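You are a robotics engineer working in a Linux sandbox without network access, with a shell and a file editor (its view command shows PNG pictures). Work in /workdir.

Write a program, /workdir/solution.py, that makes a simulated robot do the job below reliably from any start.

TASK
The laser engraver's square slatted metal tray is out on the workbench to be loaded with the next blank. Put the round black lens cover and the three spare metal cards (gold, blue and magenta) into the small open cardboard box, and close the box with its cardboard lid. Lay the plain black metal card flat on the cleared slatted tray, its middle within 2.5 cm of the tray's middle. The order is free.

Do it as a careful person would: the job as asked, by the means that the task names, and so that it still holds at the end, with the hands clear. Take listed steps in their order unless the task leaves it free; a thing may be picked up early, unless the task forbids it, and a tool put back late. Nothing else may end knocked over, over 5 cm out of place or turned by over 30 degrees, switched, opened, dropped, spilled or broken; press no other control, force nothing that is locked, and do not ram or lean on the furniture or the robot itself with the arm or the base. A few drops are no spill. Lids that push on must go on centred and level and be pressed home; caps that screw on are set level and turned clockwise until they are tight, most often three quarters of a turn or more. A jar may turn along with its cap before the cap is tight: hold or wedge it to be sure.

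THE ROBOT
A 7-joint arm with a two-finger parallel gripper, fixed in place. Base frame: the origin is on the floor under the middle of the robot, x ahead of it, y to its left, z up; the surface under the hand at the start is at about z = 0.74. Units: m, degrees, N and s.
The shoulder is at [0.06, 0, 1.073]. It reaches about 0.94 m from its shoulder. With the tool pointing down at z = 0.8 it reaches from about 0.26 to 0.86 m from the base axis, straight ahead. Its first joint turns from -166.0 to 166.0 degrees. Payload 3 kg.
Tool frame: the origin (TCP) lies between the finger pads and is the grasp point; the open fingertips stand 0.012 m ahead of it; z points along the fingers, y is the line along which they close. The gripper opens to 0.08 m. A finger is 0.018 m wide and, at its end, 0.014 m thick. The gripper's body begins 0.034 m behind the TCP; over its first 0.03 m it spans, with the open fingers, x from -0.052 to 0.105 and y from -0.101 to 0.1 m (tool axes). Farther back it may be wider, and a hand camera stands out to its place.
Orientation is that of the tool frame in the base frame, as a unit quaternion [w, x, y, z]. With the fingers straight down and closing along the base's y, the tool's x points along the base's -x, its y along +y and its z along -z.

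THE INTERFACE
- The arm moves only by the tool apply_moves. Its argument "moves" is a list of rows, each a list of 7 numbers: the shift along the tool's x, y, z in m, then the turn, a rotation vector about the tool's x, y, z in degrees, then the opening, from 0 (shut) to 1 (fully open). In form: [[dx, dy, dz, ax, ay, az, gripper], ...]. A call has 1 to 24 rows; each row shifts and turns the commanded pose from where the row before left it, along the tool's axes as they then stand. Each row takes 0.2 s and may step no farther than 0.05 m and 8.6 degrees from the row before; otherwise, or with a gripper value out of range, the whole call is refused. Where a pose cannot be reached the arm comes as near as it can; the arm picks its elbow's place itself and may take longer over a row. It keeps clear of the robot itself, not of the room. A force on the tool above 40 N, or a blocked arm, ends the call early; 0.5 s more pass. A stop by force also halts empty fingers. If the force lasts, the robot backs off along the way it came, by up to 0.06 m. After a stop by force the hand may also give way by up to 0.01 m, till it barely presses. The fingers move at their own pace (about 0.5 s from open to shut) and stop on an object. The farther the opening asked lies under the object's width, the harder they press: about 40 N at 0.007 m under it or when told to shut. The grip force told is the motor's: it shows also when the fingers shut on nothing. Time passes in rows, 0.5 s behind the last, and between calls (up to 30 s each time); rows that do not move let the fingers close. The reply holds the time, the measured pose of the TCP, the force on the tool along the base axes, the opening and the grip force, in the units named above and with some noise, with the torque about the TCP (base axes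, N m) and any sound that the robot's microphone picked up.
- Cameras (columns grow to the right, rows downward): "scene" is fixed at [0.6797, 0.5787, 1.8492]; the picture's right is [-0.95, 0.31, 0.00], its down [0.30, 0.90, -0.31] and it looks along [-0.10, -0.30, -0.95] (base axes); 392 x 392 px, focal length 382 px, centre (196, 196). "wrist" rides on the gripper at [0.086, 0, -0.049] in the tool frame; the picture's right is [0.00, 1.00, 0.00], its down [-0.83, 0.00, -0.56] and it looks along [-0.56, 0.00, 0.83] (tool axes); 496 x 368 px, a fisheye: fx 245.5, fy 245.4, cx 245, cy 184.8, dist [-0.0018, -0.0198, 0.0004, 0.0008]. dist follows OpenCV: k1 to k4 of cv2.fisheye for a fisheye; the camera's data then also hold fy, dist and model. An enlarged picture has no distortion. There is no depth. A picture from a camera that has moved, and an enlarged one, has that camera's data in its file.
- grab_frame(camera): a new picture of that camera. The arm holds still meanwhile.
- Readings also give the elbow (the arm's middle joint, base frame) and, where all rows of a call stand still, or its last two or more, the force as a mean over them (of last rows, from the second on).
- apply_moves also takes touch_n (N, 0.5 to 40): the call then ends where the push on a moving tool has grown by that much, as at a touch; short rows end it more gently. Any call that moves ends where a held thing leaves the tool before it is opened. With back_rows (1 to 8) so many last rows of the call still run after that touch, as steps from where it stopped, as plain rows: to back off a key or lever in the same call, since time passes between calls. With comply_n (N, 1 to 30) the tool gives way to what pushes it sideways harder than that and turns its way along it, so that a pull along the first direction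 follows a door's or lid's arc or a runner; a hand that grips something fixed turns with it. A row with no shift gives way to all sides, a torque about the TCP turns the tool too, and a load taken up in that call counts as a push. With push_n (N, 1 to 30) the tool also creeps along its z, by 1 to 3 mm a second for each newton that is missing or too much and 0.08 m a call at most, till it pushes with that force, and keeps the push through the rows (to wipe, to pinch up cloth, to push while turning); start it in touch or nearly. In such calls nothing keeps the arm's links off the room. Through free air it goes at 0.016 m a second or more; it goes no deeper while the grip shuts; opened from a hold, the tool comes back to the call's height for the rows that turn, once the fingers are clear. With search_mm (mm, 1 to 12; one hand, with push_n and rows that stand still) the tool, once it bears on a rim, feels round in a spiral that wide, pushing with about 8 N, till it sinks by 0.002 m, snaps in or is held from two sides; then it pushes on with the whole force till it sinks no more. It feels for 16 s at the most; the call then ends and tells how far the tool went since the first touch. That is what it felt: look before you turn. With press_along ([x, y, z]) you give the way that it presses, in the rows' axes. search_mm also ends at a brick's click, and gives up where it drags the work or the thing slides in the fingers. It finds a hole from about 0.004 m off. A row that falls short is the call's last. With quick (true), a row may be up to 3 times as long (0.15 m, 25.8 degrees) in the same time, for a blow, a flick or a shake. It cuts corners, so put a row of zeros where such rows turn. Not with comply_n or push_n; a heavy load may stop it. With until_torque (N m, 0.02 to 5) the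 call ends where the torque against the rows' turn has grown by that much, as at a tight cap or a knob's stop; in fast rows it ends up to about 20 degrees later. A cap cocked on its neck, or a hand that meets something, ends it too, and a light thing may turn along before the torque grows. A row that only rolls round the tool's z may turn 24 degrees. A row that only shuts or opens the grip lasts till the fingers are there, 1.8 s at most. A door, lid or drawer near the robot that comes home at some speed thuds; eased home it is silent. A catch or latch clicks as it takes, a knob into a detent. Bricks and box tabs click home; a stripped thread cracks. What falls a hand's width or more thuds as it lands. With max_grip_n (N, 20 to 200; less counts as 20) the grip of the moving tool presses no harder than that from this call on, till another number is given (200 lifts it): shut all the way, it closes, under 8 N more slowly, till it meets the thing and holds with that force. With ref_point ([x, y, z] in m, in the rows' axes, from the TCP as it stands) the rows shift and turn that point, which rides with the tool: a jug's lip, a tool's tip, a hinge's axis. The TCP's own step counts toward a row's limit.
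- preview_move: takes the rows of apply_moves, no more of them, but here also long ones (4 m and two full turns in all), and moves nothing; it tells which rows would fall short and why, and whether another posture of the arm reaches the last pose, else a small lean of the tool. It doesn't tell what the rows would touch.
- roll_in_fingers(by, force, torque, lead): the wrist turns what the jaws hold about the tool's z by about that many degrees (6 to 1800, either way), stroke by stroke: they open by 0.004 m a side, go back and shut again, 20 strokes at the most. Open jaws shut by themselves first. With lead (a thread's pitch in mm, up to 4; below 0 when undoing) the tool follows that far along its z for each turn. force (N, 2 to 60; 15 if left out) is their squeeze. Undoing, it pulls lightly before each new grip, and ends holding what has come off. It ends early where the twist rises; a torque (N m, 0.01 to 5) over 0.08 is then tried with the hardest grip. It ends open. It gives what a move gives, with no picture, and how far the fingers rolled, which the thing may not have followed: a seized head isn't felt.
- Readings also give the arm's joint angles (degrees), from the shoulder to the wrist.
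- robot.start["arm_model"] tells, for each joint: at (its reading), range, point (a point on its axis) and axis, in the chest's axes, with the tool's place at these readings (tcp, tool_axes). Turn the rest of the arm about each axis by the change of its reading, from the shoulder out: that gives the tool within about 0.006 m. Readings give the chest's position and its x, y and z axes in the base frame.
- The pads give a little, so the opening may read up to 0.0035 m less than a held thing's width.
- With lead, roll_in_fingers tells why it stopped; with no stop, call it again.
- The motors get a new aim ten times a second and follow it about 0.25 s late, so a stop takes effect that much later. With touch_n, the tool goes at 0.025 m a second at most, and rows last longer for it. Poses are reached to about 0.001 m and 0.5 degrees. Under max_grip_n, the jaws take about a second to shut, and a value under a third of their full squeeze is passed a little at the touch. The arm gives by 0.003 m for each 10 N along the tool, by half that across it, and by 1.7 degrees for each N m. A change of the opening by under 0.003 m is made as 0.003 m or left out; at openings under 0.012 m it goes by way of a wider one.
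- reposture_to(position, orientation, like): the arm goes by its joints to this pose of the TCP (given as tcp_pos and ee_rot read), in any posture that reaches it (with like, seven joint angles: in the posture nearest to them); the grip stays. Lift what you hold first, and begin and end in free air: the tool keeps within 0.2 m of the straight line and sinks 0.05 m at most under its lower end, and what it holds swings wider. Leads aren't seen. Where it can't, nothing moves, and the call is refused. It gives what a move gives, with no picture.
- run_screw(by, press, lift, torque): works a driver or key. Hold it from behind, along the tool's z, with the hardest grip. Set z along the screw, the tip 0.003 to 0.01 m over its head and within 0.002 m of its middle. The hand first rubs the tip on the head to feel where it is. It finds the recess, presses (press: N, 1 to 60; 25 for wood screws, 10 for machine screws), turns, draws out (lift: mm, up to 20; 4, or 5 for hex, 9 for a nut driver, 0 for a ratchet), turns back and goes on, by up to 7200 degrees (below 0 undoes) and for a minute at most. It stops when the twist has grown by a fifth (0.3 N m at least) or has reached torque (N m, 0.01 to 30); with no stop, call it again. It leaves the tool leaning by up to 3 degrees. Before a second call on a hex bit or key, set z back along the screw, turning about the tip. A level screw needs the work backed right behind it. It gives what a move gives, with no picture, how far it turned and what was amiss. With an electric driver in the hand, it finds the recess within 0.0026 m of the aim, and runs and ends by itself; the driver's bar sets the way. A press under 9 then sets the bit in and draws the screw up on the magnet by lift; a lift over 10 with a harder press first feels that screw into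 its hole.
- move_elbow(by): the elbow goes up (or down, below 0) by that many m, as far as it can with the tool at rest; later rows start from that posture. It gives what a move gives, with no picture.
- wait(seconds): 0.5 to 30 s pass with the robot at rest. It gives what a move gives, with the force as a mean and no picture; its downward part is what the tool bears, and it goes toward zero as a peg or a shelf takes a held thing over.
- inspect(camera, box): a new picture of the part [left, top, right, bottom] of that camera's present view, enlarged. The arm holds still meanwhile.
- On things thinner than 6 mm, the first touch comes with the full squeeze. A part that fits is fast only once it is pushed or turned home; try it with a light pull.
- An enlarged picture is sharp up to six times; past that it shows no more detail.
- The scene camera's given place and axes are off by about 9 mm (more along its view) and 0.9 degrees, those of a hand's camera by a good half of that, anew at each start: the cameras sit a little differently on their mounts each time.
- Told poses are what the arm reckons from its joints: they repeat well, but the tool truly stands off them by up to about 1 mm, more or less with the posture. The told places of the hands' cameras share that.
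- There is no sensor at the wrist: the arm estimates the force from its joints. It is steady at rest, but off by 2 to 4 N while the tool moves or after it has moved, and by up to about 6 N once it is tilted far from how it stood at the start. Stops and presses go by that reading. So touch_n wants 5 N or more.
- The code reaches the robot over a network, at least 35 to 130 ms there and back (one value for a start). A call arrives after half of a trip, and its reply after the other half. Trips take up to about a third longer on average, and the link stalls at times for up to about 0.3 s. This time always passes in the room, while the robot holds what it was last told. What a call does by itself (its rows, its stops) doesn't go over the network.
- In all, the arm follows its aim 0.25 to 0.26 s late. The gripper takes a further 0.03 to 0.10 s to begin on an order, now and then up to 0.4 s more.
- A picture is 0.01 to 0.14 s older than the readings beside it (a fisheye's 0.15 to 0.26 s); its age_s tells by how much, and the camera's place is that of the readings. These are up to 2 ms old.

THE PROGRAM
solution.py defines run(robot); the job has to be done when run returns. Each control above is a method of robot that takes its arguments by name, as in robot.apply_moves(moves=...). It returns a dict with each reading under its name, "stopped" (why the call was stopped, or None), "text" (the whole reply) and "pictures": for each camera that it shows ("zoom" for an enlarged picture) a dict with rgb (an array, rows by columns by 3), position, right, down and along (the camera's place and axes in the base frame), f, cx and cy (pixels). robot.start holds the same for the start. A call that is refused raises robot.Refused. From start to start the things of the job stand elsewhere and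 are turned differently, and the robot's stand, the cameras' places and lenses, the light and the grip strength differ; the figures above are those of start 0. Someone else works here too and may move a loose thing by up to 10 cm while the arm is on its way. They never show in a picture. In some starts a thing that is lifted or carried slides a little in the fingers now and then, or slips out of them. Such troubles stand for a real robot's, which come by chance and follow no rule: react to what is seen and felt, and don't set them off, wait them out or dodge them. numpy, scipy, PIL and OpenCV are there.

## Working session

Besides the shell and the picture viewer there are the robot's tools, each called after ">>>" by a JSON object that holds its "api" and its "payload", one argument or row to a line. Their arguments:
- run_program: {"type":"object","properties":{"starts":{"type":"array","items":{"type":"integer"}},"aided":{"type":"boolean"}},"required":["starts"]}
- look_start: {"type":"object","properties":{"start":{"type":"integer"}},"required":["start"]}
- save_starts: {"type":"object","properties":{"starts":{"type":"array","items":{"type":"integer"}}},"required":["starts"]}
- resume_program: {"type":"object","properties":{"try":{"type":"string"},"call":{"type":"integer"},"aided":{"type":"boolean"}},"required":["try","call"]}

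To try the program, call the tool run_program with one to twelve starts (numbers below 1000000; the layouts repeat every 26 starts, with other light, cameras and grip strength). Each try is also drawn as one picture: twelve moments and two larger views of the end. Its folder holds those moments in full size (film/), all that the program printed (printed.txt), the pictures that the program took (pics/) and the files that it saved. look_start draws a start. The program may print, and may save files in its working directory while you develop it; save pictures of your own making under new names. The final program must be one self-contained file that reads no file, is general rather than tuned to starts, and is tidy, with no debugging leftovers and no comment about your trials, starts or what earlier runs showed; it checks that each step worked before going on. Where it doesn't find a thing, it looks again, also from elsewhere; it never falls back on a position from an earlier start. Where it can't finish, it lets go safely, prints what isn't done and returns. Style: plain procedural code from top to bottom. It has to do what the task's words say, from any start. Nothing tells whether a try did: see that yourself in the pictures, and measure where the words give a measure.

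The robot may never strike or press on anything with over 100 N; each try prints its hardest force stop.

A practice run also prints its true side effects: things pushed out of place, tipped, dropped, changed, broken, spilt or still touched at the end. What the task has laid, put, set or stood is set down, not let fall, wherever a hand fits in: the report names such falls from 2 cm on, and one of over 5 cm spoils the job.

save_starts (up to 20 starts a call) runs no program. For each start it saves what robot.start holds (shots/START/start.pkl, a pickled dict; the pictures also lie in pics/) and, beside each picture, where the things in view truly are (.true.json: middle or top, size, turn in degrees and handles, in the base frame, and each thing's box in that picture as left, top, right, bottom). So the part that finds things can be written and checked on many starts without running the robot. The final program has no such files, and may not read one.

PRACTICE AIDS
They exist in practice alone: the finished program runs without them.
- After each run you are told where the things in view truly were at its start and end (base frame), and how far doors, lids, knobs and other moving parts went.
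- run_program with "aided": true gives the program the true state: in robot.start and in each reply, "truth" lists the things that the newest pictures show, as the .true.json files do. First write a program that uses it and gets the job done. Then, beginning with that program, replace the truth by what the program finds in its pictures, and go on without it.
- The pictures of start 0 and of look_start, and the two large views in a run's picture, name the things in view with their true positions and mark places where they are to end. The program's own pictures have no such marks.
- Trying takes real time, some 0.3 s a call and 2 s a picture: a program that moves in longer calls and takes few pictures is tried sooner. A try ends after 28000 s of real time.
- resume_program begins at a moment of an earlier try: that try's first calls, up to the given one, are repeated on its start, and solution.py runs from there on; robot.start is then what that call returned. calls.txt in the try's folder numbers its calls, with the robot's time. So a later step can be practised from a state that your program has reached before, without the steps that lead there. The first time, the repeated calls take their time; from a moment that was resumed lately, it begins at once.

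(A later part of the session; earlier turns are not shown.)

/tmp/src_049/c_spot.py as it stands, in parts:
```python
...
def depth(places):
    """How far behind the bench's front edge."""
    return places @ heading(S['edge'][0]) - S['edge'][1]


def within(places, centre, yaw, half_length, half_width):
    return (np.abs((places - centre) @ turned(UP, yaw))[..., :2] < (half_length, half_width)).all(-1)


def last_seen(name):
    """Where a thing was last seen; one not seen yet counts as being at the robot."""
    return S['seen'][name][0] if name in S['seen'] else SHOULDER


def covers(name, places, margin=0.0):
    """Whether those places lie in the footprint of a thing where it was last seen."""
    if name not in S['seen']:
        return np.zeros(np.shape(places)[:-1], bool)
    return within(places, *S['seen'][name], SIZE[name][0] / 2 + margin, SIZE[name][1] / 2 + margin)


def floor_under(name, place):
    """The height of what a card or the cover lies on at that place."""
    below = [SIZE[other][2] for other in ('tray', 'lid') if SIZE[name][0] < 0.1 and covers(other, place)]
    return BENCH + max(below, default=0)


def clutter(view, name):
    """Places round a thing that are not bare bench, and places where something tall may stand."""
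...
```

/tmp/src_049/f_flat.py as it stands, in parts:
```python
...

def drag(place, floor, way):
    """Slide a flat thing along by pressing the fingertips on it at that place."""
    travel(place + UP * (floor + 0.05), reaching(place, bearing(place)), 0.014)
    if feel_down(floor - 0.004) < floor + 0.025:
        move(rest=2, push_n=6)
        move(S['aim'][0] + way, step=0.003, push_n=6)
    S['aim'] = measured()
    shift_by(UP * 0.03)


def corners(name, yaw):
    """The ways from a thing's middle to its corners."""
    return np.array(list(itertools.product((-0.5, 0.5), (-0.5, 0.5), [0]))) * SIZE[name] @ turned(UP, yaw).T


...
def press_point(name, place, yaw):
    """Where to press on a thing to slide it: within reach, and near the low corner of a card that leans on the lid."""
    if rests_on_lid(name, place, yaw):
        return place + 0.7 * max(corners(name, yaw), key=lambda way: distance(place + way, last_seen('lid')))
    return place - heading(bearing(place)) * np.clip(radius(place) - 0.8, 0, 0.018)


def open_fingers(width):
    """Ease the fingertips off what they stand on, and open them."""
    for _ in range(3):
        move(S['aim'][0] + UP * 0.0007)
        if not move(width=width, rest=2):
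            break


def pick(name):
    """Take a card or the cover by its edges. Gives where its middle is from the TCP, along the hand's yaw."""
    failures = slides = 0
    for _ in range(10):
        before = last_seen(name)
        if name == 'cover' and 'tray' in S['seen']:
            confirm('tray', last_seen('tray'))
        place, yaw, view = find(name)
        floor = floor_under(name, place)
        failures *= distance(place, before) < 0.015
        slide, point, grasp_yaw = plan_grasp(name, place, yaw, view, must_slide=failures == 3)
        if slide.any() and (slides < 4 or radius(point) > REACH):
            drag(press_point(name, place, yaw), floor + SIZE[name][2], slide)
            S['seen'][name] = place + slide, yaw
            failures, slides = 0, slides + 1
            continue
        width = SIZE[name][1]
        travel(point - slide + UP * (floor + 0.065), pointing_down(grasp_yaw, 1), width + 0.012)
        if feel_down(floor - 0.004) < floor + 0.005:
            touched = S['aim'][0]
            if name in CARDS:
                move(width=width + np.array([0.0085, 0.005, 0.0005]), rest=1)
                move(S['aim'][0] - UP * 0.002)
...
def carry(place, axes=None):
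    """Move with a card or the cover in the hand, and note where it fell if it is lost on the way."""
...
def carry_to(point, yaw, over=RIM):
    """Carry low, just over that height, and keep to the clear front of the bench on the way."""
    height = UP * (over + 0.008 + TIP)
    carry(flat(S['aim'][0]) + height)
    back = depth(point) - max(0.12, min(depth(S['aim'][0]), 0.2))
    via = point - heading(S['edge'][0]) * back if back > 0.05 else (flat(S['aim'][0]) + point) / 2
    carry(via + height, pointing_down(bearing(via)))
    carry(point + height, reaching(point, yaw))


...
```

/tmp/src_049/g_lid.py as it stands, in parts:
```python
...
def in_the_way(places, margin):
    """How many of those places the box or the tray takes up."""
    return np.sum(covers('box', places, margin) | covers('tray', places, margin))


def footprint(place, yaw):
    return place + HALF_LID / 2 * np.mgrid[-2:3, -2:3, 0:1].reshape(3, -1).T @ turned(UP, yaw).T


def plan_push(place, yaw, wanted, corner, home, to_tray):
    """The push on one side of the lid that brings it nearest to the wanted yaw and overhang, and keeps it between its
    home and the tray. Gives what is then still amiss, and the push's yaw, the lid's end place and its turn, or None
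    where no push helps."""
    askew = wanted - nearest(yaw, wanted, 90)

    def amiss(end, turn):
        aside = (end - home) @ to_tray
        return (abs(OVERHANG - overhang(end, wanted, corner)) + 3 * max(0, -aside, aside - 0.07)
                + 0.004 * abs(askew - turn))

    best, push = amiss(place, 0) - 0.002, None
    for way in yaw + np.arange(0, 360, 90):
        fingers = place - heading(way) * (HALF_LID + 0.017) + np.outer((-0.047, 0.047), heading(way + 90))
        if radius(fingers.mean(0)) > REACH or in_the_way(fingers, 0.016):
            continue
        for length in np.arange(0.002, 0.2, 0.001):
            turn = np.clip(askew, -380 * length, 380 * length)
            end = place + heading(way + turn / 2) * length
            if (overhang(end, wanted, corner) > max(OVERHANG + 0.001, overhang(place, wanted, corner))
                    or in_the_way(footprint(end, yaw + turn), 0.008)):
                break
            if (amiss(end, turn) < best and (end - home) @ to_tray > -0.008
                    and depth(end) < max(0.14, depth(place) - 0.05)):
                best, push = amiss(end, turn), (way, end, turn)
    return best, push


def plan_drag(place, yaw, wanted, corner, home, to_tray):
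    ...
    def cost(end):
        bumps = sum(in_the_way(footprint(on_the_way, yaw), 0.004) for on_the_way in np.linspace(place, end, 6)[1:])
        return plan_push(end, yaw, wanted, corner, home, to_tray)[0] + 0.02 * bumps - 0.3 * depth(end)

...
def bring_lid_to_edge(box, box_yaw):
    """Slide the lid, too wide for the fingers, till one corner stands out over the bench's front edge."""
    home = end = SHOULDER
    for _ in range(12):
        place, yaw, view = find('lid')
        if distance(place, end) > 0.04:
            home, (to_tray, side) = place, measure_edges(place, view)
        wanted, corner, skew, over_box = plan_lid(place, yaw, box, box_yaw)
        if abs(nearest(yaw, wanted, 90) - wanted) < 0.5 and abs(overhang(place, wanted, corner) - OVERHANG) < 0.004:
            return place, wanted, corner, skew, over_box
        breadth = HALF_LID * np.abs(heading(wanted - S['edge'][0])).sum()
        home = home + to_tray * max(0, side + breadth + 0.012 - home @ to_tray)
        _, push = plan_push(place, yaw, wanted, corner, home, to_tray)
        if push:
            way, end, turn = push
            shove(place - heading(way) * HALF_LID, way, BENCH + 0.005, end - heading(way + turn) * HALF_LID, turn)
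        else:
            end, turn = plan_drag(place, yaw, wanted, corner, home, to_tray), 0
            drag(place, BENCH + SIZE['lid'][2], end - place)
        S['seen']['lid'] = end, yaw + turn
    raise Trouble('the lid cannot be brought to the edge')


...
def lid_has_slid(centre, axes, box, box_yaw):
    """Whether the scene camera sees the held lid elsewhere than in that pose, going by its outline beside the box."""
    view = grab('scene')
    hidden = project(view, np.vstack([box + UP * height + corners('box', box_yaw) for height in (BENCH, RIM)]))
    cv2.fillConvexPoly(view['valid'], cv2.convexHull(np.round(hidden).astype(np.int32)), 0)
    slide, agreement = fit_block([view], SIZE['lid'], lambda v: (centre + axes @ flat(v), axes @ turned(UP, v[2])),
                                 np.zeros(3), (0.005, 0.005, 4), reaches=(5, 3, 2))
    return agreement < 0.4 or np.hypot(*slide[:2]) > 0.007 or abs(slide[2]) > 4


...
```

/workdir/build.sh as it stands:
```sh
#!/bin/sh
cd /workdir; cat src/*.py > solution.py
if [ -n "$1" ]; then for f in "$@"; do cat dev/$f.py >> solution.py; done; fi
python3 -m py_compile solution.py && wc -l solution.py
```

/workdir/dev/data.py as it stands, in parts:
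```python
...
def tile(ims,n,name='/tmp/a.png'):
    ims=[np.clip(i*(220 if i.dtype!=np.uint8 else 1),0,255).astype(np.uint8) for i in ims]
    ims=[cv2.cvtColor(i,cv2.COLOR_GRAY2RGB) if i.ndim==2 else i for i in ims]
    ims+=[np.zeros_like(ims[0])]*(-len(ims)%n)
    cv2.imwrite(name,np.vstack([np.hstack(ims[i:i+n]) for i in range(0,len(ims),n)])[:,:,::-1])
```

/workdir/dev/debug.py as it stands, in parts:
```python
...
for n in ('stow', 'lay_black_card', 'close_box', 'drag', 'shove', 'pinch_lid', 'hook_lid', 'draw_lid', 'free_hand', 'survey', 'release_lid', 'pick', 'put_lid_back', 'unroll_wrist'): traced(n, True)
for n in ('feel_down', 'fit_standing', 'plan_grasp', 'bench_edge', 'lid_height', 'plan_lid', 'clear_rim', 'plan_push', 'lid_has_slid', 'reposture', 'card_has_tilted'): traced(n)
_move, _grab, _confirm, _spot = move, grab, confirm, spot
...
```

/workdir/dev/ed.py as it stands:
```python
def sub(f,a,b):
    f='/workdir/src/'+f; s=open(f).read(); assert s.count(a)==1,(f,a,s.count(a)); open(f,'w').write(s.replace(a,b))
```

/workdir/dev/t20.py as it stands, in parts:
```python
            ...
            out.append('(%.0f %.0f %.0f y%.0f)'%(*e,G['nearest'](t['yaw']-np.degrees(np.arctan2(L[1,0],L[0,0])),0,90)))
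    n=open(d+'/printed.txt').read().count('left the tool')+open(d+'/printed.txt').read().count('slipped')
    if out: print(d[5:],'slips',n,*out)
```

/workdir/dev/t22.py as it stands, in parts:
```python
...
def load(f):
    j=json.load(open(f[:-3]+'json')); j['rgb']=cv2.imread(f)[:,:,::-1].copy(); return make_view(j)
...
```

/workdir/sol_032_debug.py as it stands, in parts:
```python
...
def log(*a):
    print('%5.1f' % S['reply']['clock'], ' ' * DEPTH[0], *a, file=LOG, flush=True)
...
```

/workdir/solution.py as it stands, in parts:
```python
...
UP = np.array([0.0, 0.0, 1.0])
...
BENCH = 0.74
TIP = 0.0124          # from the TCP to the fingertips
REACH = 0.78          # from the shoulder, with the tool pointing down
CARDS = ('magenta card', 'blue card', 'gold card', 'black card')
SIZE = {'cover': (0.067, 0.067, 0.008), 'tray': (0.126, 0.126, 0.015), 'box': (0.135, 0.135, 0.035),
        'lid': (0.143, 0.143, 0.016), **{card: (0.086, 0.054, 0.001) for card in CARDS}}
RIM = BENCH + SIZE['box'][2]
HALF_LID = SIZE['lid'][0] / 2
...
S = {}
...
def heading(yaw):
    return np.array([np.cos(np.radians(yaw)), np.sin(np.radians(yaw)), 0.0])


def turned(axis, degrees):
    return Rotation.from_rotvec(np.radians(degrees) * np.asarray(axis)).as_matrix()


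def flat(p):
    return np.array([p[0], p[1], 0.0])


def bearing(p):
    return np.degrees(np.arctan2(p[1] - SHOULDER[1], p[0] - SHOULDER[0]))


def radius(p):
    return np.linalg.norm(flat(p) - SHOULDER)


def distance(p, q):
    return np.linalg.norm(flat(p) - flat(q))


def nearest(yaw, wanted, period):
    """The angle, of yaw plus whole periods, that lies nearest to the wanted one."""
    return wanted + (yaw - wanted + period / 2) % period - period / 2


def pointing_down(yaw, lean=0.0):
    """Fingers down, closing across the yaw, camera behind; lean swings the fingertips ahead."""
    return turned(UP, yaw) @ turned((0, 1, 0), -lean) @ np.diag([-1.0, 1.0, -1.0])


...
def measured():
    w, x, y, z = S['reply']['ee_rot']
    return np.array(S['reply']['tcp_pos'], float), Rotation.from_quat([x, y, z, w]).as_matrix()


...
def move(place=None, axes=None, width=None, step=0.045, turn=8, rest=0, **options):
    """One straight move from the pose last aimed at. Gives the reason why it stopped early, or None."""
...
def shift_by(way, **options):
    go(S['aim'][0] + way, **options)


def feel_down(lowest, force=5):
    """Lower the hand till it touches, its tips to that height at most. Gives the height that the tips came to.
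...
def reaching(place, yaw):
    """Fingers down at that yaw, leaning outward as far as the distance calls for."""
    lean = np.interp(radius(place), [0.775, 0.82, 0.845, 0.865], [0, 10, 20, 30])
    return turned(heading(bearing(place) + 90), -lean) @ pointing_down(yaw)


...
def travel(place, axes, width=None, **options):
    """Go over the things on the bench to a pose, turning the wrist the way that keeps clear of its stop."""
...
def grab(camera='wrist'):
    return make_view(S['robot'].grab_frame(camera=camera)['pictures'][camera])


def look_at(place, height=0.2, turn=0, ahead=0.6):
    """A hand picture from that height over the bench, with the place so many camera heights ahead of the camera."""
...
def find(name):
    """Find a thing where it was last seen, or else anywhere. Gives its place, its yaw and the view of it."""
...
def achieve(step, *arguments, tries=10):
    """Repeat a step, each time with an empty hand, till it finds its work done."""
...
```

View /tmp/a.png

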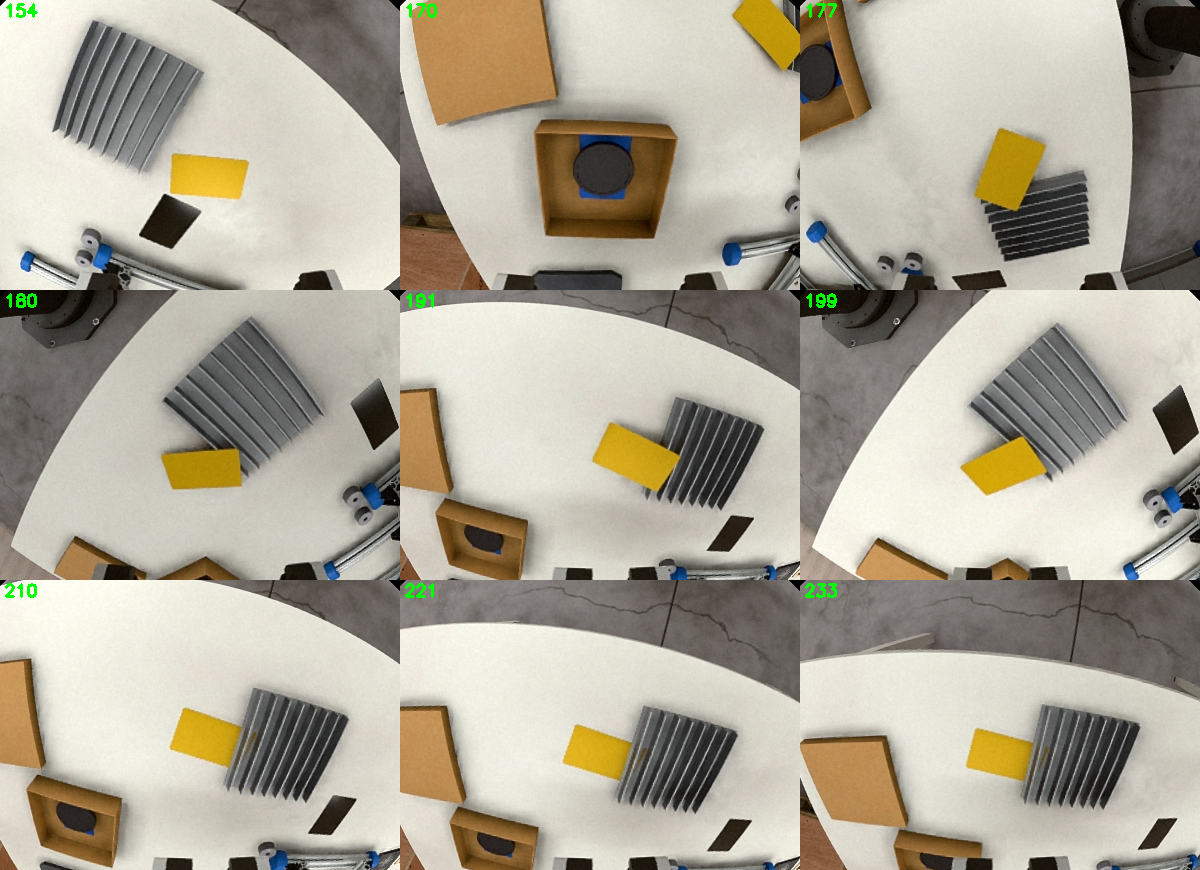

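```bash
cd /workdir && cat dev/force_lean.py; cat dev/v5.py; cat dev/ed.py
```

```text
_carry = carry
DROPS = {}
def carry(place, axes=None):
    name = S['held']
    if name in CARDS and not DROPS.get(name) and 'picked' in S:
        a, R = S['aim']; B = R if axes is None else axes
        spin = Rotation.from_matrix(R.T @ B).as_rotvec()
        poses = [(a + (place - a) * t, R @ Rotation.from_rotvec(spin * t).as_matrix()) for t in np.linspace(0.05, 1, 20)]
        bad = [(p, Q) for p, Q in poses if a[2] > RIM and rests_on_lid(name, flat(p), np.degrees(np.arctan2(Q[1, 0], Q[0, 0])))]
        if bad and (RNG.random() < 0.6 or covers('box', flat(place))):
            _carry(*bad[RNG.integers(len(bad))]); DROPS[name] = True
            move(width=0.07, rest=2); del S['held']; shift_by(UP * 0.06)
            look_at(last_seen(name)); log('LAID', [(t['centre'], t['tilt']) for t in S['truth'] if 'card' in t['name'] and distance(t['centre'], last_seen(name)) < .05])
            raise Trouble('DROPPED')
    _carry(place, axes)
def get_bearings(_g=get_bearings):
    global RNG
    _g()
    RNG = np.random.default_rng(int(abs(S['seen']['lid'][0][0]) * 1e8))
    find('tray')
    for name in ('magenta card', 'blue card', 'gold card'):
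        lid = last_seen('lid'); t0 = S['reply']['clock']
        ok = achieve(stow, name, tries=7)
        old = S['seen']['lid']; new, _, _ = find('lid')
        if DROPS.get(name): print('RESULT', name, ok, 'in %.0f s, lid moved %.0f' % (S['reply']['clock'] - t0, 1000 * distance(new, lid)))
    raise SystemExit
def run(robot, _r=run):
    try: _r(robot)
    except SystemExit: pass
import sys,pickle,glob,re; sys.path.insert(0,'dev')
from data import *
ims=[]
for d in sorted(glob.glob(f'runs/{sys.argv[1]}_*')):
    SH=pickle.load(open(d+'/shots.pkl','rb')); L=open(d+'/log.txt').read().split('\n')
    res=[l.split()[3] for l in open(d+'/printed.txt') if l.startswith('RESULT')]
    for k,i in enumerate([i for i,l in enumerate(L) if 'LAID' in l]):
        t=float(L[i].split()[0]); s=min(SH,key=lambda s:abs(s['clock']-t))
        im=s['cam']['rgb'][30:270,123:373].copy(); cv2.putText(im,d.split("start")[1]+' '+(res[k] if k<len(res) else '?'),(3,14),0,.5,(255,0,0),2); ims.append(im)
        steps=[]
        for l in L[i+1:]:
            if 'LAID' in l or len(steps)>17: break
            if 'plan_grasp' in l: steps.append('P'+l.split('-> [')[1].split(' ')[0])
            if 'feel_down' in l: steps.append(l.split()[-1][2:5])
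            if ' grip ' in l: steps.append('G')
        print(d.split("start")[1],k,L[i].split('LAID')[1][:45],*steps)
tile(ims,6)
def sub(f,a,b):
    f='/workdir/src/'+f; s=open(f).read(); assert s.count(a)==1,(f,a,s.count(a)); open(f,'w').write(s.replace(a,b))
```

```bash
cd /workdir && python3 - <<'E'
import sys; sys.path.insert(0,'dev')
from ed import sub
sub('c_spot.py','''def covers(name, places''','''def footprint(name, place, yaw):
    """A grid of points over a thing that lies there."""
    return place + np.mgrid[-3:4, -3:4, 0:1].reshape(3, -1).T / 6 * SIZE[name] @ turned(UP, yaw).T


def covers(name, places''')
sub('g_lid.py','''def footprint(place, yaw):
    return place + HALF_LID / 2 * np.mgrid[-2:3, -2:3, 0:1].reshape(3, -1).T @ turned(UP, yaw).T


''','')
sub('g_lid.py',"footprint(end, yaw + turn)","footprint('lid', end, yaw + turn)")
sub('g_lid.py',"bumps = sum(in_the_way(footprint(on_the_way, yaw), 0.004) for on_the_way in np.linspace(place, end, 6)[1:])",
 "bumps = sum(in_the_way(footprint('lid', stop, yaw), 0.004) for stop in np.linspace(place, end, 6)[1:])")
sub('g_lid.py',"+ 0.02 * bumps","+ 0.01 * bumps")
sub('g_lid.py',"[box + UP * height + corners('box', box_yaw) for height in (BENCH, RIM)]","[footprint('box', box, box_yaw) + UP * height for height in (BENCH, RIM)]")
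sub('g_lid.py',"drag(place, BENCH + SIZE['lid'][2], end - place)","drag(place, BENCH + SIZE['lid'][2], end - place, bearing(place))")
s=open('src/f_flat.py').read()
a=s.index('def drag('); b=s.index('def open_fingers')
s=s[:a]+'''def drag(place, floor, way, yaw, width=0.014):
    """Slide a flat thing along by pressing the fingertips on it at that place."""
    travel(place + UP * (floor + 0.05), reaching(place, yaw), width)
    if feel_down(floor - 0.004) < floor + 0.025:
        move(rest=2, push_n=6)
        move(S['aim'][0] + way, step=0.003, push_n=6)
    S['aim'] = measured()
    shift_by(UP * 0.03)


def way_off(name, place, yaw):
    """For a card that rests on the lid or the tray, wholly or in part, the yaw of the shortest way off that."""
    for other in ('lid', 'tray') if name in CARDS else ():
        if covers(other, footprint(name, place, yaw), 0.002).any():
            centre, other_yaw = S['seen'][other]
            local = (place - centre) @ turned(UP, other_yaw)
            inner = min(SIZE[other][0] / 2, 0.99 * np.abs(local).max())
            x, y, _ = local - np.clip(local, -inner, inner)
            return other_yaw + np.degrees(np.arctan2(y, x))
    return None


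def plan_grasp(name, place, yaw, view, must_slide):
    """The shortest slide after which the hand has room at a thing, then the point and the yaw to take it by; where
    there is no room, the least crowded. A card that leans on something is first slid down off it."""
    busy, tall = clutter(view, name)
    on_top, way = floor_under(name, place) > BENCH, way_off(name, place, yaw)
    if on_top and not must_slide:
        busy = busy[:0]
    length, width, _ = SIZE[name]
    if name == 'cover':
        holds = [(0, bearing(place) + turn) for turn in (0, 30, -30, 60, -60, 90)]
    else:
        holds = [(along, nearest(yaw, bearing(place), 180)) for along in (0, -0.012, 0.012, -0.02, 0.02)]
    if way is None:
        ways = bearing(place) + np.array([180, 150, 210, 120, 240, 90, 270, 45, 315, 0])
    else:
        ways = way + np.array([0, 30, -30, 60, -60] if must_slide or not on_top else [])
    slides = [far * heading(way) for far in (0.03, 0.045, 0.06, 0.08, 0.1, 0.12) for way in ways]
    if not must_slide:
        slides.insert(0 if way is None else len(slides), np.zeros(3))
    crowded = []
    for slide in slides:
        spare = 0.008 * slide.any()
        covered = slide.any() * within(busy, place + slide, yaw, length / 2, width / 2).sum()
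        for along, grasp_yaw in holds[:1] if slide.any() else holds:
            point = place + slide + along * heading(grasp_yaw)
            fingers = point + np.outer((-1, 1), heading(grasp_yaw + 90)) * (width / 2 + 0.014)
            if (radius(point) > REACH - 2 * spare or depth(fingers).min() < 0.008 + spare
                    or slide.any() and depth(point) < 0.05):
                continue
            at_fingers = within(busy, point, grasp_yaw, 0.011 + spare, width / 2 + 0.023 + spare).sum()
            at_hand = within(tall, point, grasp_yaw, 0.045 + spare, 0.104 + spare).sum()
            if covered < 6 and at_fingers < 3 and at_hand < 6:
                return slide, point, grasp_yaw
            crowded.append((slide.any() == (way is None), covered + at_fingers + at_hand, (slide, point, grasp_yaw)))
    if crowded:
        return min(crowded, key=lambda plan: plan[:2])[2]
    return heading(bearing(place)) * -0.05 * (radius(place) > REACH), place, holds[0][1]


def slide_by(name, place, yaw, slide):
    """Slide a card or the cover. A leaning card is pressed at its lowest part only, where the bench bears it."""
    way = way_off(name, place, yaw)
    if way is None:
        point = place - heading(bearing(place)) * np.clip(radius(place) - 0.8, 0, 0.018)
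        drag(point, floor_under(name, place) + SIZE[name][2], slide, bearing(point))
    else:
        points = footprint(name, place, yaw)
        out = points @ heading(way)
        point = points[out > out.max() - 0.004].mean(0) - heading(way) * 0.002
        drag(point, floor_under(name, point), slide, nearest(way, bearing(point), 180), 0.0)
    S['seen'][name] = place + slide, yaw


'''+s[b:]
open('src/f_flat.py','w').write(s)
sub('f_flat.py','''            drag(press_point(name, place, yaw), floor + SIZE[name][2], slide)
            S['seen'][name] = place + slide, yaw
''','''            slide_by(name, place, yaw, slide)
''')
E
cat > dev/force_edge.py <<'E'


def true_of(key, near):
    T = [t for t in S['truth'] if key in t['name']]
    return min(T, key=lambda t: distance(t['centre'], near)) if T else None
def drop_pose(name, other):
    c, y = S['seen'][other]; half = SIZE[other][0] / 2
    for _ in range(3000):
        side = y + 90 * RNG.integers(4)
        p = c + heading(side) * (half + RNG.uniform(-0.006, 0.036)) + heading(side + 90) * RNG.uniform(-0.075, 0.075)
        yaw = bearing(p) + RNG.uniform(-50, 50)
        F = footprint(name, p, yaw)
        if not 0.1 < depth(p) < 0.22 or radius(p) > 0.76 or not covers(other, F, -0.008).any(): continue
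        if any(covers(o, F, 0.005).any() for o in S['seen'] if o not in (name, other) and o not in S['stowed']): continue
        return p, yaw
def get_bearings(_g=get_bearings):
    global RNG
    _g()
    RNG = np.random.default_rng(int(abs(S['seen']['lid'][0][0]) * 1e8))
    find('tray'); find('box')
    def lift(name):
        pick(name); carry(flat(S['aim'][0]) + UP * (RIM + 0.008 + TIP)); return True
    for name, other, n in PLAN:
        if n == 0:
            achieve(stow, name); continue
        ok = achieve(lift, name)
        for k in range(n):
            pose = drop_pose(name, other)
            if pose is None or not ok: break
            p, yaw = pose
            try: carry(p + UP * S['aim'][0][2], pointing_down(yaw))
            except Trouble: pass
            move(width=0.07, rest=2); S.pop('held'); shift_by(UP * 0.06)
            look_at(last_seen(name)); t = true_of('card', last_seen(name))
            key = {'tray': 'aluminium', 'lid': 'box lid'}[other]
            a = true_of(key, p); log('LAID', t['centre'], t['tilt']); t0 = S['reply']['clock']
            ok = achieve(lift, name, tries=4)
            grab('scene'); b = true_of(key, p)
            if b is None: grab(); b = true_of(key, p)
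            moved = 1000 * distance(a['centre'], b['centre']) if a and b else -1
            log('RESULT', name[:4], other, ok, '%.0f s, moved %.0f' % (S['reply']['clock'] - t0, moved))
            if b and moved > 4: S['seen'][other] = flat(b['centre']), b['yaw']
        if not ok: break
        achieve(stow if name != 'black card' else lambda n: True, name)
    raise SystemExit
def run(robot, _r=run):
    global print
    print = lambda *a, _p=print, **k: _p(*a, **k) if k else log(*a)
    try: _r(robot)
    except SystemExit: pass
PLAN = [('magenta card', 'lid', 4), ('cover', '', 0), ('gold card', 'tray', 5), ('black card', 'tray', 3)]
E
cat > dev/v7.py <<'E'
import sys,pickle,glob,re; sys.path.insert(0,'dev')
from data import *
ims=[]; n=0
for d in sorted(glob.glob(f'runs/{sys.argv[1]}_*')):
    SH=pickle.load(open(d+'/shots.pkl','rb')); L=open(d+'/log.txt').read().split('\n')
    for k,i in enumerate([i for i,l in enumerate(L) if 'LAID' in l]):
        t=float(L[i].split()[0]); s=min(SH,key=lambda s:abs(s['clock']-t))
        steps=[]; res='?'
        for l in L[i+1:]:
            if 'RESULT' in l: res=l.split('RESULT ')[1]; break
            if ' drag [' in l: steps.append('D')
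            if 'feel_down' in l: steps.append(l.split()[-1][3:5])
            if ' grip ' in l: steps.append('G' if float(l.split()[-1])>3 else 'g')
            if 'STOP' in l: steps.append('slip' if 'left the tool' in l else 'F')
            if 'survey' in l: steps.append('S')
        n+=1
        plain=re.fullmatch(r'(D \d\d )?\d\d G',' '.join(steps)) and 'True' in res and int(res.split()[-1])<6
        if plain and len(sys.argv)<3: continue
        im=s['cam']['rgb'][30:270,123:373].copy(); cv2.putText(im,d.split("start")[1]+' %.0f'%t,(3,14),0,.5,(255,0,0),2); ims.append(im)
        print(d.split("start")[1],'%.0f'%t,'tilt',L[i].split()[-1],res,'|',*steps[:24])
print(n,'trials',len(ims),'not plain')
if ims: tile(ims[:20],5)
E
./build.sh debug force_edge; grep -n "corners\|rests_on_lid" solution.py
```

```text
1310 solution.py
```

>>> {"api": "run_program", "payload": {
  "starts": [20,3,7,9],
  "aided": true
}}

```text
start 20: the program ran to its end; ended at 135 s after 102 calls; force stops 0; side effects: card magenta on the floor; picture: runs/051_start20/film.png
truly, at the start (base frame, m): black lens cover middle [0.304, 0.587, 0.759], turned -45.0 degrees; small mailing box middle [0.664, 0.555, 0.757], turned -140.0 degrees; metal card middle [0.238, 0.702, 0.74], turned 70.0 degrees; metal card middle [0.424, 0.423, 0.74], turned -141.0 degrees; metal card middle [0.467, 0.354, 0.74], turned -45.0 degrees; mailing box lid middle [0.612, 0.341, 0.748], turned -40.0 degrees; metal card middle [0.306, 0.76, 0.74], turned -45.0 degrees; slatted laser bed top [0.304, 0.587, 0.755], turned -44.0 degrees; slatted aluminium tray middle [0.304, 0.587, 0.747], turned -45.0 degrees
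truly, at the end (base frame, m): black lens cover middle [0.304, 0.587, 0.759], turned -45.0 degrees; small mailing box middle [0.664, 0.555, 0.757], turned -140.0 degrees; metal card middle [0.238, 0.702, 0.74], turned 70.0 degrees; metal card middle [0.467, 0.354, 0.74], turned -45.0 degrees; mailing box lid middle [0.613, 0.341, 0.748], turned -41.0 degrees; metal card middle [0.306, 0.76, 0.74], turned -45.0 degrees; slatted laser bed top [0.304, 0.587, 0.755], turned -44.0 degrees
truly, parts that move: amber laser shield slides from 0 (shut) to 165 (open) mm: 165 at the start, 165 to 165 on the way, 165 at the end

start 3: the program ran to its end; ended at 975 s after 660 calls; force stops 5, the hardest at 40 N; side effects: none; picture: runs/051_start3/film.png
truly, at the start (base frame, m): black lens cover middle [0.375, 0.516, 0.759], turned -45.0 degrees; small mailing box middle [0.631, 0.504, 0.757], turned -22.0 degrees; metal card middle [0.015, 0.841, 0.74], turned -65.0 degrees; metal card middle [0.563, 0.272, 0.74], turned -35.0 degrees; metal card middle [0.649, 0.217, 0.74], turned -117.0 degrees; mailing box lid middle [0.764, 0.302, 0.748], turned -45.0 degrees; metal card middle [0.218, 0.75, 0.74], turned -45.0 degrees; slatted laser bed top [0.375, 0.516, 0.755], turned -44.0 degrees; slatted aluminium tray middle [0.375, 0.516, 0.747], turned -45.0 degrees; grey spacer middle [0.497, 0.687, 0.748], turned -45.0 degrees
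truly, at the end (base frame, m): small mailing box middle [0.632, 0.51, 0.757], turned -20.0 degrees; metal card middle [0.632, 0.51, 0.753], turned 159.0 degrees; metal card middle [0.642, 0.21, 0.74], turned -122.0 degrees; mailing box lid middle [0.706, 0.286, 0.748], turned -32.0 degrees; metal card middle [0.263, 0.646, 0.74], turned -34.0 degrees; slatted laser bed top [0.376, 0.515, 0.755], turned -44.0 degrees; slatted aluminium tray middle [0.376, 0.515, 0.747], turned -45.0 degrees; grey spacer middle [0.497, 0.687, 0.748], turned -45.0 degrees; grey spacer middle [0.539, 0.729, 0.748], turned -45.0 degrees; engraved slate coaster middle [0.268, 0.995, 0.743], turned -34.0 degrees; bubble wrap sleeve middle [0.27, 1.0, 0.74], its own corners [[0.178, 0.987, 0.74], [0.277, 0.907, 0.74], [0.362, 1.014, 0.74], [0.263, 1.093, 0.74]], 100% lying open; plywood sheet middle [0.122, 1.061, 0.741], turned -45.0 degrees; black scratch paper middle [0.122, 1.067, 0.743], its own corners [[0.034, 1.067, 0.743], [0.122, 0.979, 0.743], [0.211, 1.067, 0.743], [0.122, 1.155, 0.743]], 100% lying open
truly, parts that move: amber laser shield slides from 0 (shut) to 165 (open) mm: 165 at the start, 165 to 165 on the way, 165 at the end; laser stop button slides from 0 (shut) to 5 (open) mm: 0 at the start, 0 to 0 on the way, 0 at the end

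start 7: the program ran to its end; ended at 165 s after 115 calls; force stops 0; side effects: card magenta on the floor; card magenta was dropped, not set down; metal card was let fall 75 cm into its place; picture: runs/051_start7/film.png
truly, at the start (base frame, m): black lens cover middle [0.587, -0.304, 0.759], turned -135.0 degrees; small mailing box middle [0.576, -0.579, 0.757], turned -67.0 degrees; metal card middle [0.929, -0.017, 0.74], turned 112.0 degrees; metal card middle [0.426, -0.412, 0.74], turned -167.0 degrees; metal card middle [0.252, -0.614, 0.74], turned 170.0 degrees; mailing box lid middle [0.385, -0.704, 0.748], turned -113.0 degrees; metal card middle [0.807, -0.19, 0.74], turned -135.0 degrees; slatted laser bed top [0.587, -0.304, 0.755], turned -134.0 degrees; slatted aluminium tray middle [0.587, -0.304, 0.747], turned -135.0 degrees
truly, at the end (base frame, m): black lens cover middle [0.587, -0.304, 0.759], turned -135.0 degrees; small mailing box middle [0.576, -0.579, 0.757], turned -67.0 degrees; metal card middle [0.929, -0.017, 0.74], turned 112.0 degrees; metal card middle [0.251, -0.595, 0.74], turned 172.0 degrees; mailing box lid middle [0.391, -0.706, 0.748], turned -113.0 degrees; metal card middle [0.807, -0.19, 0.74], turned -135.0 degrees; slatted laser bed top [0.587, -0.304, 0.755], turned -134.0 degrees
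truly, parts that move: amber laser shield slides from 0 (shut) to 165 (open) mm: 165 at the start, 165 to 165 on the way, 165 at the end

start 9: the program ran to its end; ended at 102 s after 78 calls; force stops 0; side effects: card magenta on the floor; card magenta was dropped, not set down; metal card was let fall 75 cm into its place; picture: runs/051_start9/film.png
truly, at the start (base frame, m): black lens cover middle [0.339, 0.339, 0.759], turned -45.0 degrees; small mailing box middle [0.701, 0.38, 0.757], turned -30.0 degrees; metal card middle [0.086, 0.571, 0.74], turned -5.0 degrees; metal card middle [0.495, 0.214, 0.74], turned 155.0 degrees; metal card middle [0.462, 0.095, 0.74], turned -153.0 degrees; mailing box lid middle [0.668, 0.046, 0.748], turned -111.0 degrees; metal card middle [0.256, 0.447, 0.74], turned -45.0 degrees; slatted laser bed top [0.339, 0.339, 0.755], turned -44.0 degrees; slatted aluminium tray middle [0.339, 0.339, 0.747], turned -45.0 degrees; grey spacer middle [0.462, 0.51, 0.748], turned -45.0 degrees; grey spacer middle [0.504, 0.552, 0.748], turned -45.0 degrees
truly, at the end (base frame, m): black lens cover middle [0.339, 0.339, 0.759], turned -45.0 degrees; small mailing box middle [0.701, 0.38, 0.757], turned -30.0 degrees; metal card middle [0.086, 0.571, 0.74], turned -5.0 degrees; metal card middle [0.462, 0.095, 0.74], turned -153.0 degrees; mailing box lid middle [0.668, 0.046, 0.748], turned -111.0 degrees; metal card middle [0.256, 0.447, 0.74], turned -45.0 degrees; slatted laser bed top [0.339, 0.339, 0.755], turned -44.0 degrees
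truly, parts that move: amber laser shield slides from 0 (shut) to 165 (open) mm: 165 at the start, 165 to 165 on the way, 165 at the end
```

```bash
cd /workdir && python3 dev/v7.py 051
```

```text
20 57 tilt 20 mage lid False 78 s, moved 1 | 56 g D 42 S S S S
3 52 tilt 17 mage lid True 56 s, moved 0 | D 39 D 40 4 G
3 135 tilt 20 mage lid True 56 s, moved 2 | D 44 D 44 40 G
3 198 tilt 11 mage lid True 40 s, moved 61 | D 44 40 G
3 455 tilt 163 gold tray True 48 s, moved 0 | D 42 F D 41 39 G
3 510 tilt 166 gold tray True 172 s, moved 1 | D 42 F D 41 F D 41 F D 41 F 54 54 54 54 54 54 D 41 D 41 39 G
3 688 tilt 163 gold tray True 53 s, moved 0 | D 41 D 40 39 G
7 56 tilt 16 mage lid False 108 s, moved 6 | D 43 D 42 S S S S
9 54 tilt 180 mage lid False 47 s, moved 0 | S S S S
15 trials 9 not plain
```

```bash
cd /workdir && for s in 20 7 9; do echo == $s; grep -A16 -B3 LAID runs/051_start$s/log.txt | grep -v "free_hand\|ERR" | cut -c1-130 | head -18; done
```

```text
== 20
 33.4   plan_grasp [magenta card (426,423,0) 130 V] -> [(0,0,0) (426,423,0) 130]
 42.9   feel_down [0.736] -> 0.7402
 46.4   grip 0.0533 10.5
 56.9  LAID [0.624, 0.243, 0.756] 20
 56.9  pick [magenta card]
 58.1   spot magenta card [0.846 (624,244,0) 20] 0.00
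 58.1   plan_grasp [magenta card (624,244,0) 20 V] -> [(0,0,0) (635,248,0) 20]
 65.3   feel_down [0.752] -> 0.7561
 68.8   grip 0.0511 0.1
 74.2   spot magenta card [0.8466 (626,242,0) 18] 0.00
 74.2   spot magenta card [0.8668 (633,245,0) 20] 0.00
 74.2   plan_grasp [magenta card (633,245,0) 20 V] -> [(29,-5,0) (663,240,0) 20]
 74.2   drag [(681,236,0) 0.74 (29,-5,0) -40.49 0]
 83.4    feel_down [0.736] -> 0.7424
 91.8   spot magenta card [9.474e-17 (657,204,0) 80] 0.00
 91.8   confirm FAILED magenta card (663,240,0)
 91.8   survey []
== 7
 34.8   plan_grasp [magenta card (426,-411,0) 102 V] -> [(0,0,0) (426,-411,0) -78]
 42.5   feel_down [0.736] -> 0.7401
 46.1   grip 0.0531 16.0
 55.7  LAID [0.289, -0.709, 0.752] 16
 55.7  pick [magenta card]
 57.0   spot magenta card [0.6962 (288,-713,0) 150] 0.00
 58.6   spot magenta card [0.6958 (288,-713,0) 150] 0.00
 61.5   spot magenta card [0.6954 (305,-713,0) 158] 0.05
 61.5   spot magenta card [0.816 (288,-709,0) 158] 0.00
 61.5   plan_grasp [magenta card (288,-709,0) 158 V] -> [(-5,45,0) (283,-664,0) -22]
 61.5   drag [(250,-693,0) 0.74 (-5,45,0) -23.54 0]
 69.8    feel_down [0.736] -> 0.7436
 78.8   spot magenta card [0.7268 (291,-697,0) 150] 0.00
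 80.4   spot magenta card [0.7515 (291,-695,0) 152] 0.00
 83.3   spot magenta card [0.7306 (301,-694,0) 158] 0.04
 88.5   spot magenta card [0.8545 (285,-694,0) 150] 0.00
 88.5   plan_grasp [magenta card (285,-694,0) 150 V] -> [(-119,-13,0) (166,-707,0) -30]
== 9
 33.5   plan_grasp [magenta card (493,213,0) 64 V] -> [(0,0,0) (493,213,0) 64]
 41.4   feel_down [0.736] -> 0.7401
 44.9   grip 0.0534 9.6
 53.6  LAID [0.853, -0.106, 0.0] 180
 53.6  pick [magenta card]
 54.9   spot magenta card [9.474e-17 (772,-67,0) 96] 0.00
 54.9   confirm FAILED magenta card (748,15,0)
 54.9   survey []
 63.9  pick RAISED Missing('the magenta card is not to be seen')
 63.9  Trying again: the magenta card is not to be seen
 63.9  pick [magenta card]
 66.6   spot magenta card [9e-17 (772,77,0) 78] 0.00
 66.6   confirm FAILED magenta card (748,15,0)
 66.6   survey []
 76.2  pick RAISED Missing('the magenta card is not to be seen')
 76.2  Trying again: the magenta card is not to be seen
 76.2  pick [magenta card]
```

View /tmp/a.png

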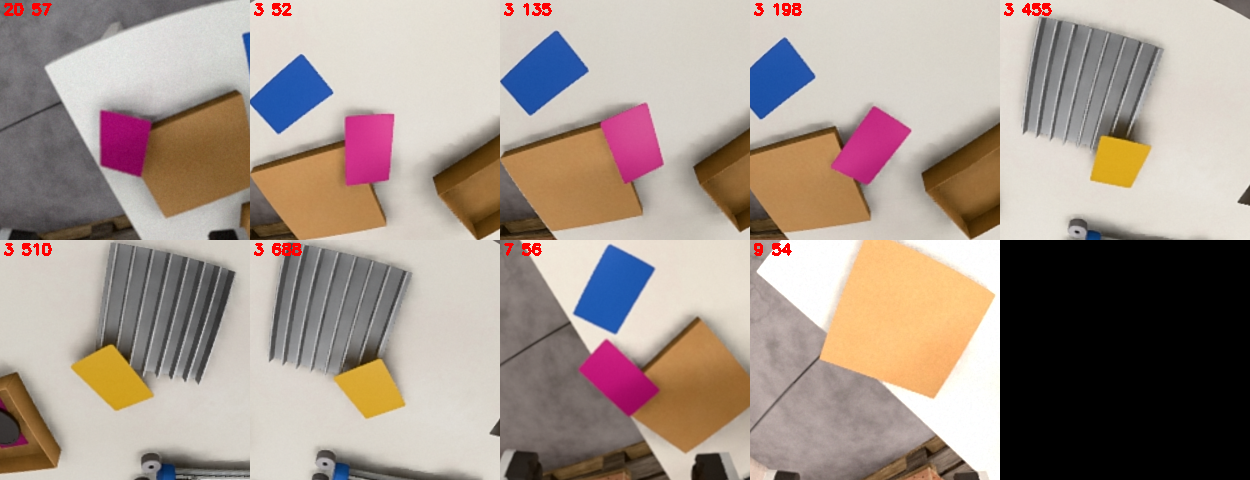

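```bash
cd /workdir && awk '$1>=198 && $1<=240 || $1>=455 && $1<=480 || $1>=510 && $1<=560 || $1>=688 && $1<=720' runs/051_start3/log.txt | grep -v "free_hand\|ERR\|pick \[" | cut -c1-150 | sed 's/the force on the tool passed its limit at//; s/(the readings.*measured one//'
```

```text
198.2  LAID [0.666, 0.347, 0.75] 11
199.5   spot magenta card [0.8032 (677,348,0) 178] 0.01
199.5   plan_grasp [magenta card (677,348,0) 178 V] -> [(-116,-32,0) (562,316,0) -2]
199.5   drag [(637,375,0) 0.74 (-116,-32,0) -44.59 0]
208.3    feel_down [0.736] -> 0.7441
224.2   spot magenta card [0.9533 (551,307,0) 148] 0.00
224.2   plan_grasp [magenta card (551,307,0) 148 V] -> [(0,0,0) (551,307,0) -32]
233.0   feel_down [0.736] -> 0.7402
236.6   grip 0.0534 8.1
237.8  RESULT mage lid True 40 s, moved 61
455.9   spot gold card [0.7859 (378,599,0) 42] 0.02
455.9   spot gold card [0.7742 (384,611,0) 40] 0.00
457.7   spot gold card [0.7833 (384,610,0) 42] 0.00
457.7   plan_grasp [gold card (384,610,0) 42 V] -> [(-13,27,0) (371,637,0) 42]
457.7   drag [(399,653,0) 0.74 (-13,27,0) 54.89 0]
465.7    feel_down [0.736] -> 0.7427
469.6    STOP stopped in row 10:  40 N (the readings are from after the stop); the commanded pose is now the 
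473.4   spot gold card [0.8722 (380,623,0) 50] 0.00
473.4   plan_grasp [gold card (380,623,0) 50 V] -> [(-23,19,0) (357,642,0) 50]
473.4   drag [(387,672,0) 0.74 (-23,19,0) 80.4 0]
510.9   spot gold card [0.8978 (460,546,0) 92] 0.04
510.9   plan_grasp [gold card (460,546,0) 92 V] -> [(29,7,0) (489,554,0) 92]
510.9   drag [(484,589,0) 0.74 (29,7,0) 44 0]
519.3    feel_down [0.736] -> 0.742
522.8    STOP stopped in row 9:  40 N (the readings are from after the stop); the commanded pose is now the m
526.3   spot gold card [0.9048 (468,548,0) 92] 0.04
526.3   plan_grasp [gold card (468,548,0) 92 V] -> [(29,7,0) (497,555,0) 92]
526.3   drag [(492,590,0) 0.74 (29,7,0) 44 0]
535.0    feel_down [0.736] -> 0.7418
538.0    STOP stopped in row 7:  40 N (the readings are from after the stop); the commanded pose is now the m
541.5   spot gold card [0.9091 (473,547,0) 96] 0.05
541.5   plan_grasp [gold card (473,547,0) 96 V] -> [(22,21,0) (495,568,0) 96]
541.5   drag [(494,592,0) 0.74 (22,21,0) 44 0]
549.8    feel_down [0.736] -> 0.7418
553.0    STOP stopped in row 8:  40 N (the readings are from after the stop); the commanded pose is now the m
556.3   spot gold card [0.9207 (475,549,0) 96] 0.02
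556.3   plan_grasp [gold card (475,549,0) 96 V] -> [(22,21,0) (497,570,0) 96]
556.3   drag [(496,593,0) 0.74 (22,21,0) 44 0]
688.2  LAID [0.38, 0.611, 0.753] 163
689.5   spot gold card [0.7926 (385,612,0) 94] 0.00
689.5   plan_grasp [gold card (385,612,0) 94 V] -> [(-44,90,0) (341,702,0) 94]
689.5   drag [(408,655,0) 0.74 (-44,90,0) 56.2 0]
698.0    feel_down [0.736] -> 0.7418
706.5    SHORT ['row 7 (row 7: the arm is stretched; short by 0.002 m and 0.0 degrees)'] [ 63.  84.  13.  29. -14.  68.  14.] (372,734,752)
710.9   spot gold card [0.9446 (345,684,0) 86] 0.38
710.9   plan_grasp [gold card (345,684,0) 86 V] -> [(-48,-36,0) (297,647,0) 86]
710.9   drag [(345,684,0) 0.741 (-48,-36,0) 67.36]
718.5    feel_down [0.737] -> 0.7404
```

```bash
cd /workdir && python3 - <<'E'
import sys; sys.path.insert(0,'dev')
from ed import sub
s=open('src/f_flat.py').read()
a=s.index('def plan_grasp('); b=s.index('def open_fingers')
s=s[:a]+'''def slide_off(name, place, yaw, view, turns):
    """Slide a card down off what it rests on, if there is bare bench that way, give or take those turns. It is pressed
    at its lowest part only, where the bench bears it. Gives whether it was slid."""
    busy, tall = clutter(view, name)
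    way, points = way_off(name, place, yaw), footprint(name, place, yaw)
    out = points @ heading(way)
    low = points[out > out.max() - 0.004].mean(0) - heading(way) * 0.004
    hand_yaw = nearest(way, bearing(low), 180)
    for turn, far in itertools.product(turns, (0.03, 0.045, 0.06, 0.08)):
        slide = far * heading(way + turn)
        if (within(busy, place + slide, yaw, *np.divide(SIZE[name][:2], 2)).sum() < 6 and depth(place + slide) > 0.05
                and within(tall, low + slide, hand_yaw, 0.06, 0.11).sum() < 6 and radius(low + slide) < REACH):
            drag(low, floor_under(name, low), slide, hand_yaw, 0.0)
            S['seen'][name] = place + slide, yaw
            return True
    return False


def plan_grasp(name, place, yaw, view, must_slide):
    """The shortest slide after which the hand has room at a thing, then the point and the yaw to take it by; where
    there is no room, the least crowded. A card that rests on something is taken as it lies."""
    busy, tall = clutter(view, name)
    resting = way_off(name, place, yaw) is not None
    if floor_under(name, place) > BENCH and not must_slide:
        busy = busy[:0]
    length, width, _ = SIZE[name]
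    if name == 'cover':
        holds = [(0, bearing(place) + turn) for turn in (0, 30, -30, 60, -60, 90)]
    else:
        holds = [(along, nearest(yaw, bearing(place), 180))
                 for along in (0, -0.012, 0.012, -0.02, 0.02) + (-0.03, 0.03) * resting]
    slides = [np.zeros(3)] if resting or not must_slide else []
    if not resting:
        slides += [far * heading(bearing(place) + turn) for far in (0.03, 0.045, 0.06, 0.08, 0.1, 0.12)
                   for turn in (180, 150, 210, 120, 240, 90, 270, 45, 315, 0)]
    crowded = []
    for slide in slides:
        spare = 0.008 * slide.any()
        covered = slide.any() * within(busy, place + slide, yaw, length / 2, width / 2).sum()
        for along, grasp_yaw in holds[:1] if slide.any() else holds:
            point = place + slide + along * heading(grasp_yaw)
            fingers = point + np.outer((-1, 1), heading(grasp_yaw + 90)) * (width / 2 + 0.014)
            if (radius(point) > REACH - 2 * spare or depth(fingers).min() < 0.008 + spare
                    or slide.any() and depth(point) < 0.05):
                continue
            at_fingers = within(busy, point, grasp_yaw, 0.011 + spare, width / 2 + 0.023 + spare).sum()
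            at_hand = within(tall, point, grasp_yaw, 0.045 + spare, 0.104 + spare).sum()
            if covered < 6 and at_fingers < 3 and at_hand < 6:
                return slide, point, grasp_yaw
            crowded.append((slide.any(), 5 * covered + at_fingers + at_hand, (slide, point, grasp_yaw)))
    if crowded:
        return min(crowded, key=lambda plan: plan[:2])[2]
    return heading(bearing(place)) * -0.05 * (radius(place) > REACH), place, holds[0][1]


'''+s[b:]
open('src/f_flat.py','w').write(s)
sub('f_flat.py','''        slide, point, grasp_yaw = plan_grasp(name, place, yaw, view, must_slide=failures == 3)
        if slide.any() and (slides < 4 or radius(point) > REACH):
            slide_by(name, place, yaw, slide)
''','''        if way_off(name, place, yaw) is not None and slides < 4 and (floor == BENCH or failures):
            if slide_off(name, place, yaw, view, (0, 30, -30) + (60, -60, 90, -90) * (failures > 1)):
                failures, slides = 0, slides + 1
                continue
        slide, point, grasp_yaw = plan_grasp(name, place, yaw, view, must_slide=failures == 3)
        if slide.any() and (slides < 4 or radius(point) > REACH):
            within_reach = place - heading(bearing(place)) * np.clip(radius(place) - 0.8, 0, 0.018)
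            drag(within_reach, floor + SIZE[name][2], slide, bearing(place))
            S['seen'][name] = place + slide, yaw
''')
sub('f_flat.py','''    """Carry low, just over that height, and keep to the clear front of the bench on the way."""
    height = UP * (over + 0.008 + TIP)
    carry(flat(S['aim'][0]) + height)
    back = depth(point) - max(0.12, min(depth(S['aim'][0]), 0.2))
    via = point - heading(S['edge'][0]) * back if back > 0.05 else (flat(S['aim'][0]) + point) / 2
''','''    """Carry low, just over that height. Keep to the clear front of the bench, and cross the tray at its middle."""
    start, tray, height = flat(S['aim'][0]), last_seen('tray'), UP * (over + 0.008 + TIP)
    carry(start + height)
    back = depth(point) - max(0.12, min(depth(start), 0.2))
    via = point - heading(S['edge'][0]) * back if back > 0.05 else (start + point) / 2
    if 'tray' in S['seen'] and (tray - start) @ (point - tray) > 0.01:
        via = tray
''')
s=open('dev/force_edge.py').read()
s=s.replace("if not 0.1 < depth(p) < 0.22 or","if not 0.1 < depth(p) < 0.19 or other == 'lid' and (p - c) @ (last_seen('tray') - c) < 0.3 * distance(p, c) * distance(last_seen('tray'), c) or")
s=s.replace("('magenta card', 'lid', 4)","('magenta card', 'lid', 3), ('blue card', '', 0)")
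open('dev/force_edge.py','w').write(s)
s=open('dev/debug.py').read()
s=s.replace("'card_has_tilted')","'card_has_tilted', 'slide_off')")
open('dev/debug.py','w').write(s)
E
./build.sh debug force_edge
```

```text
1320 solution.py
```

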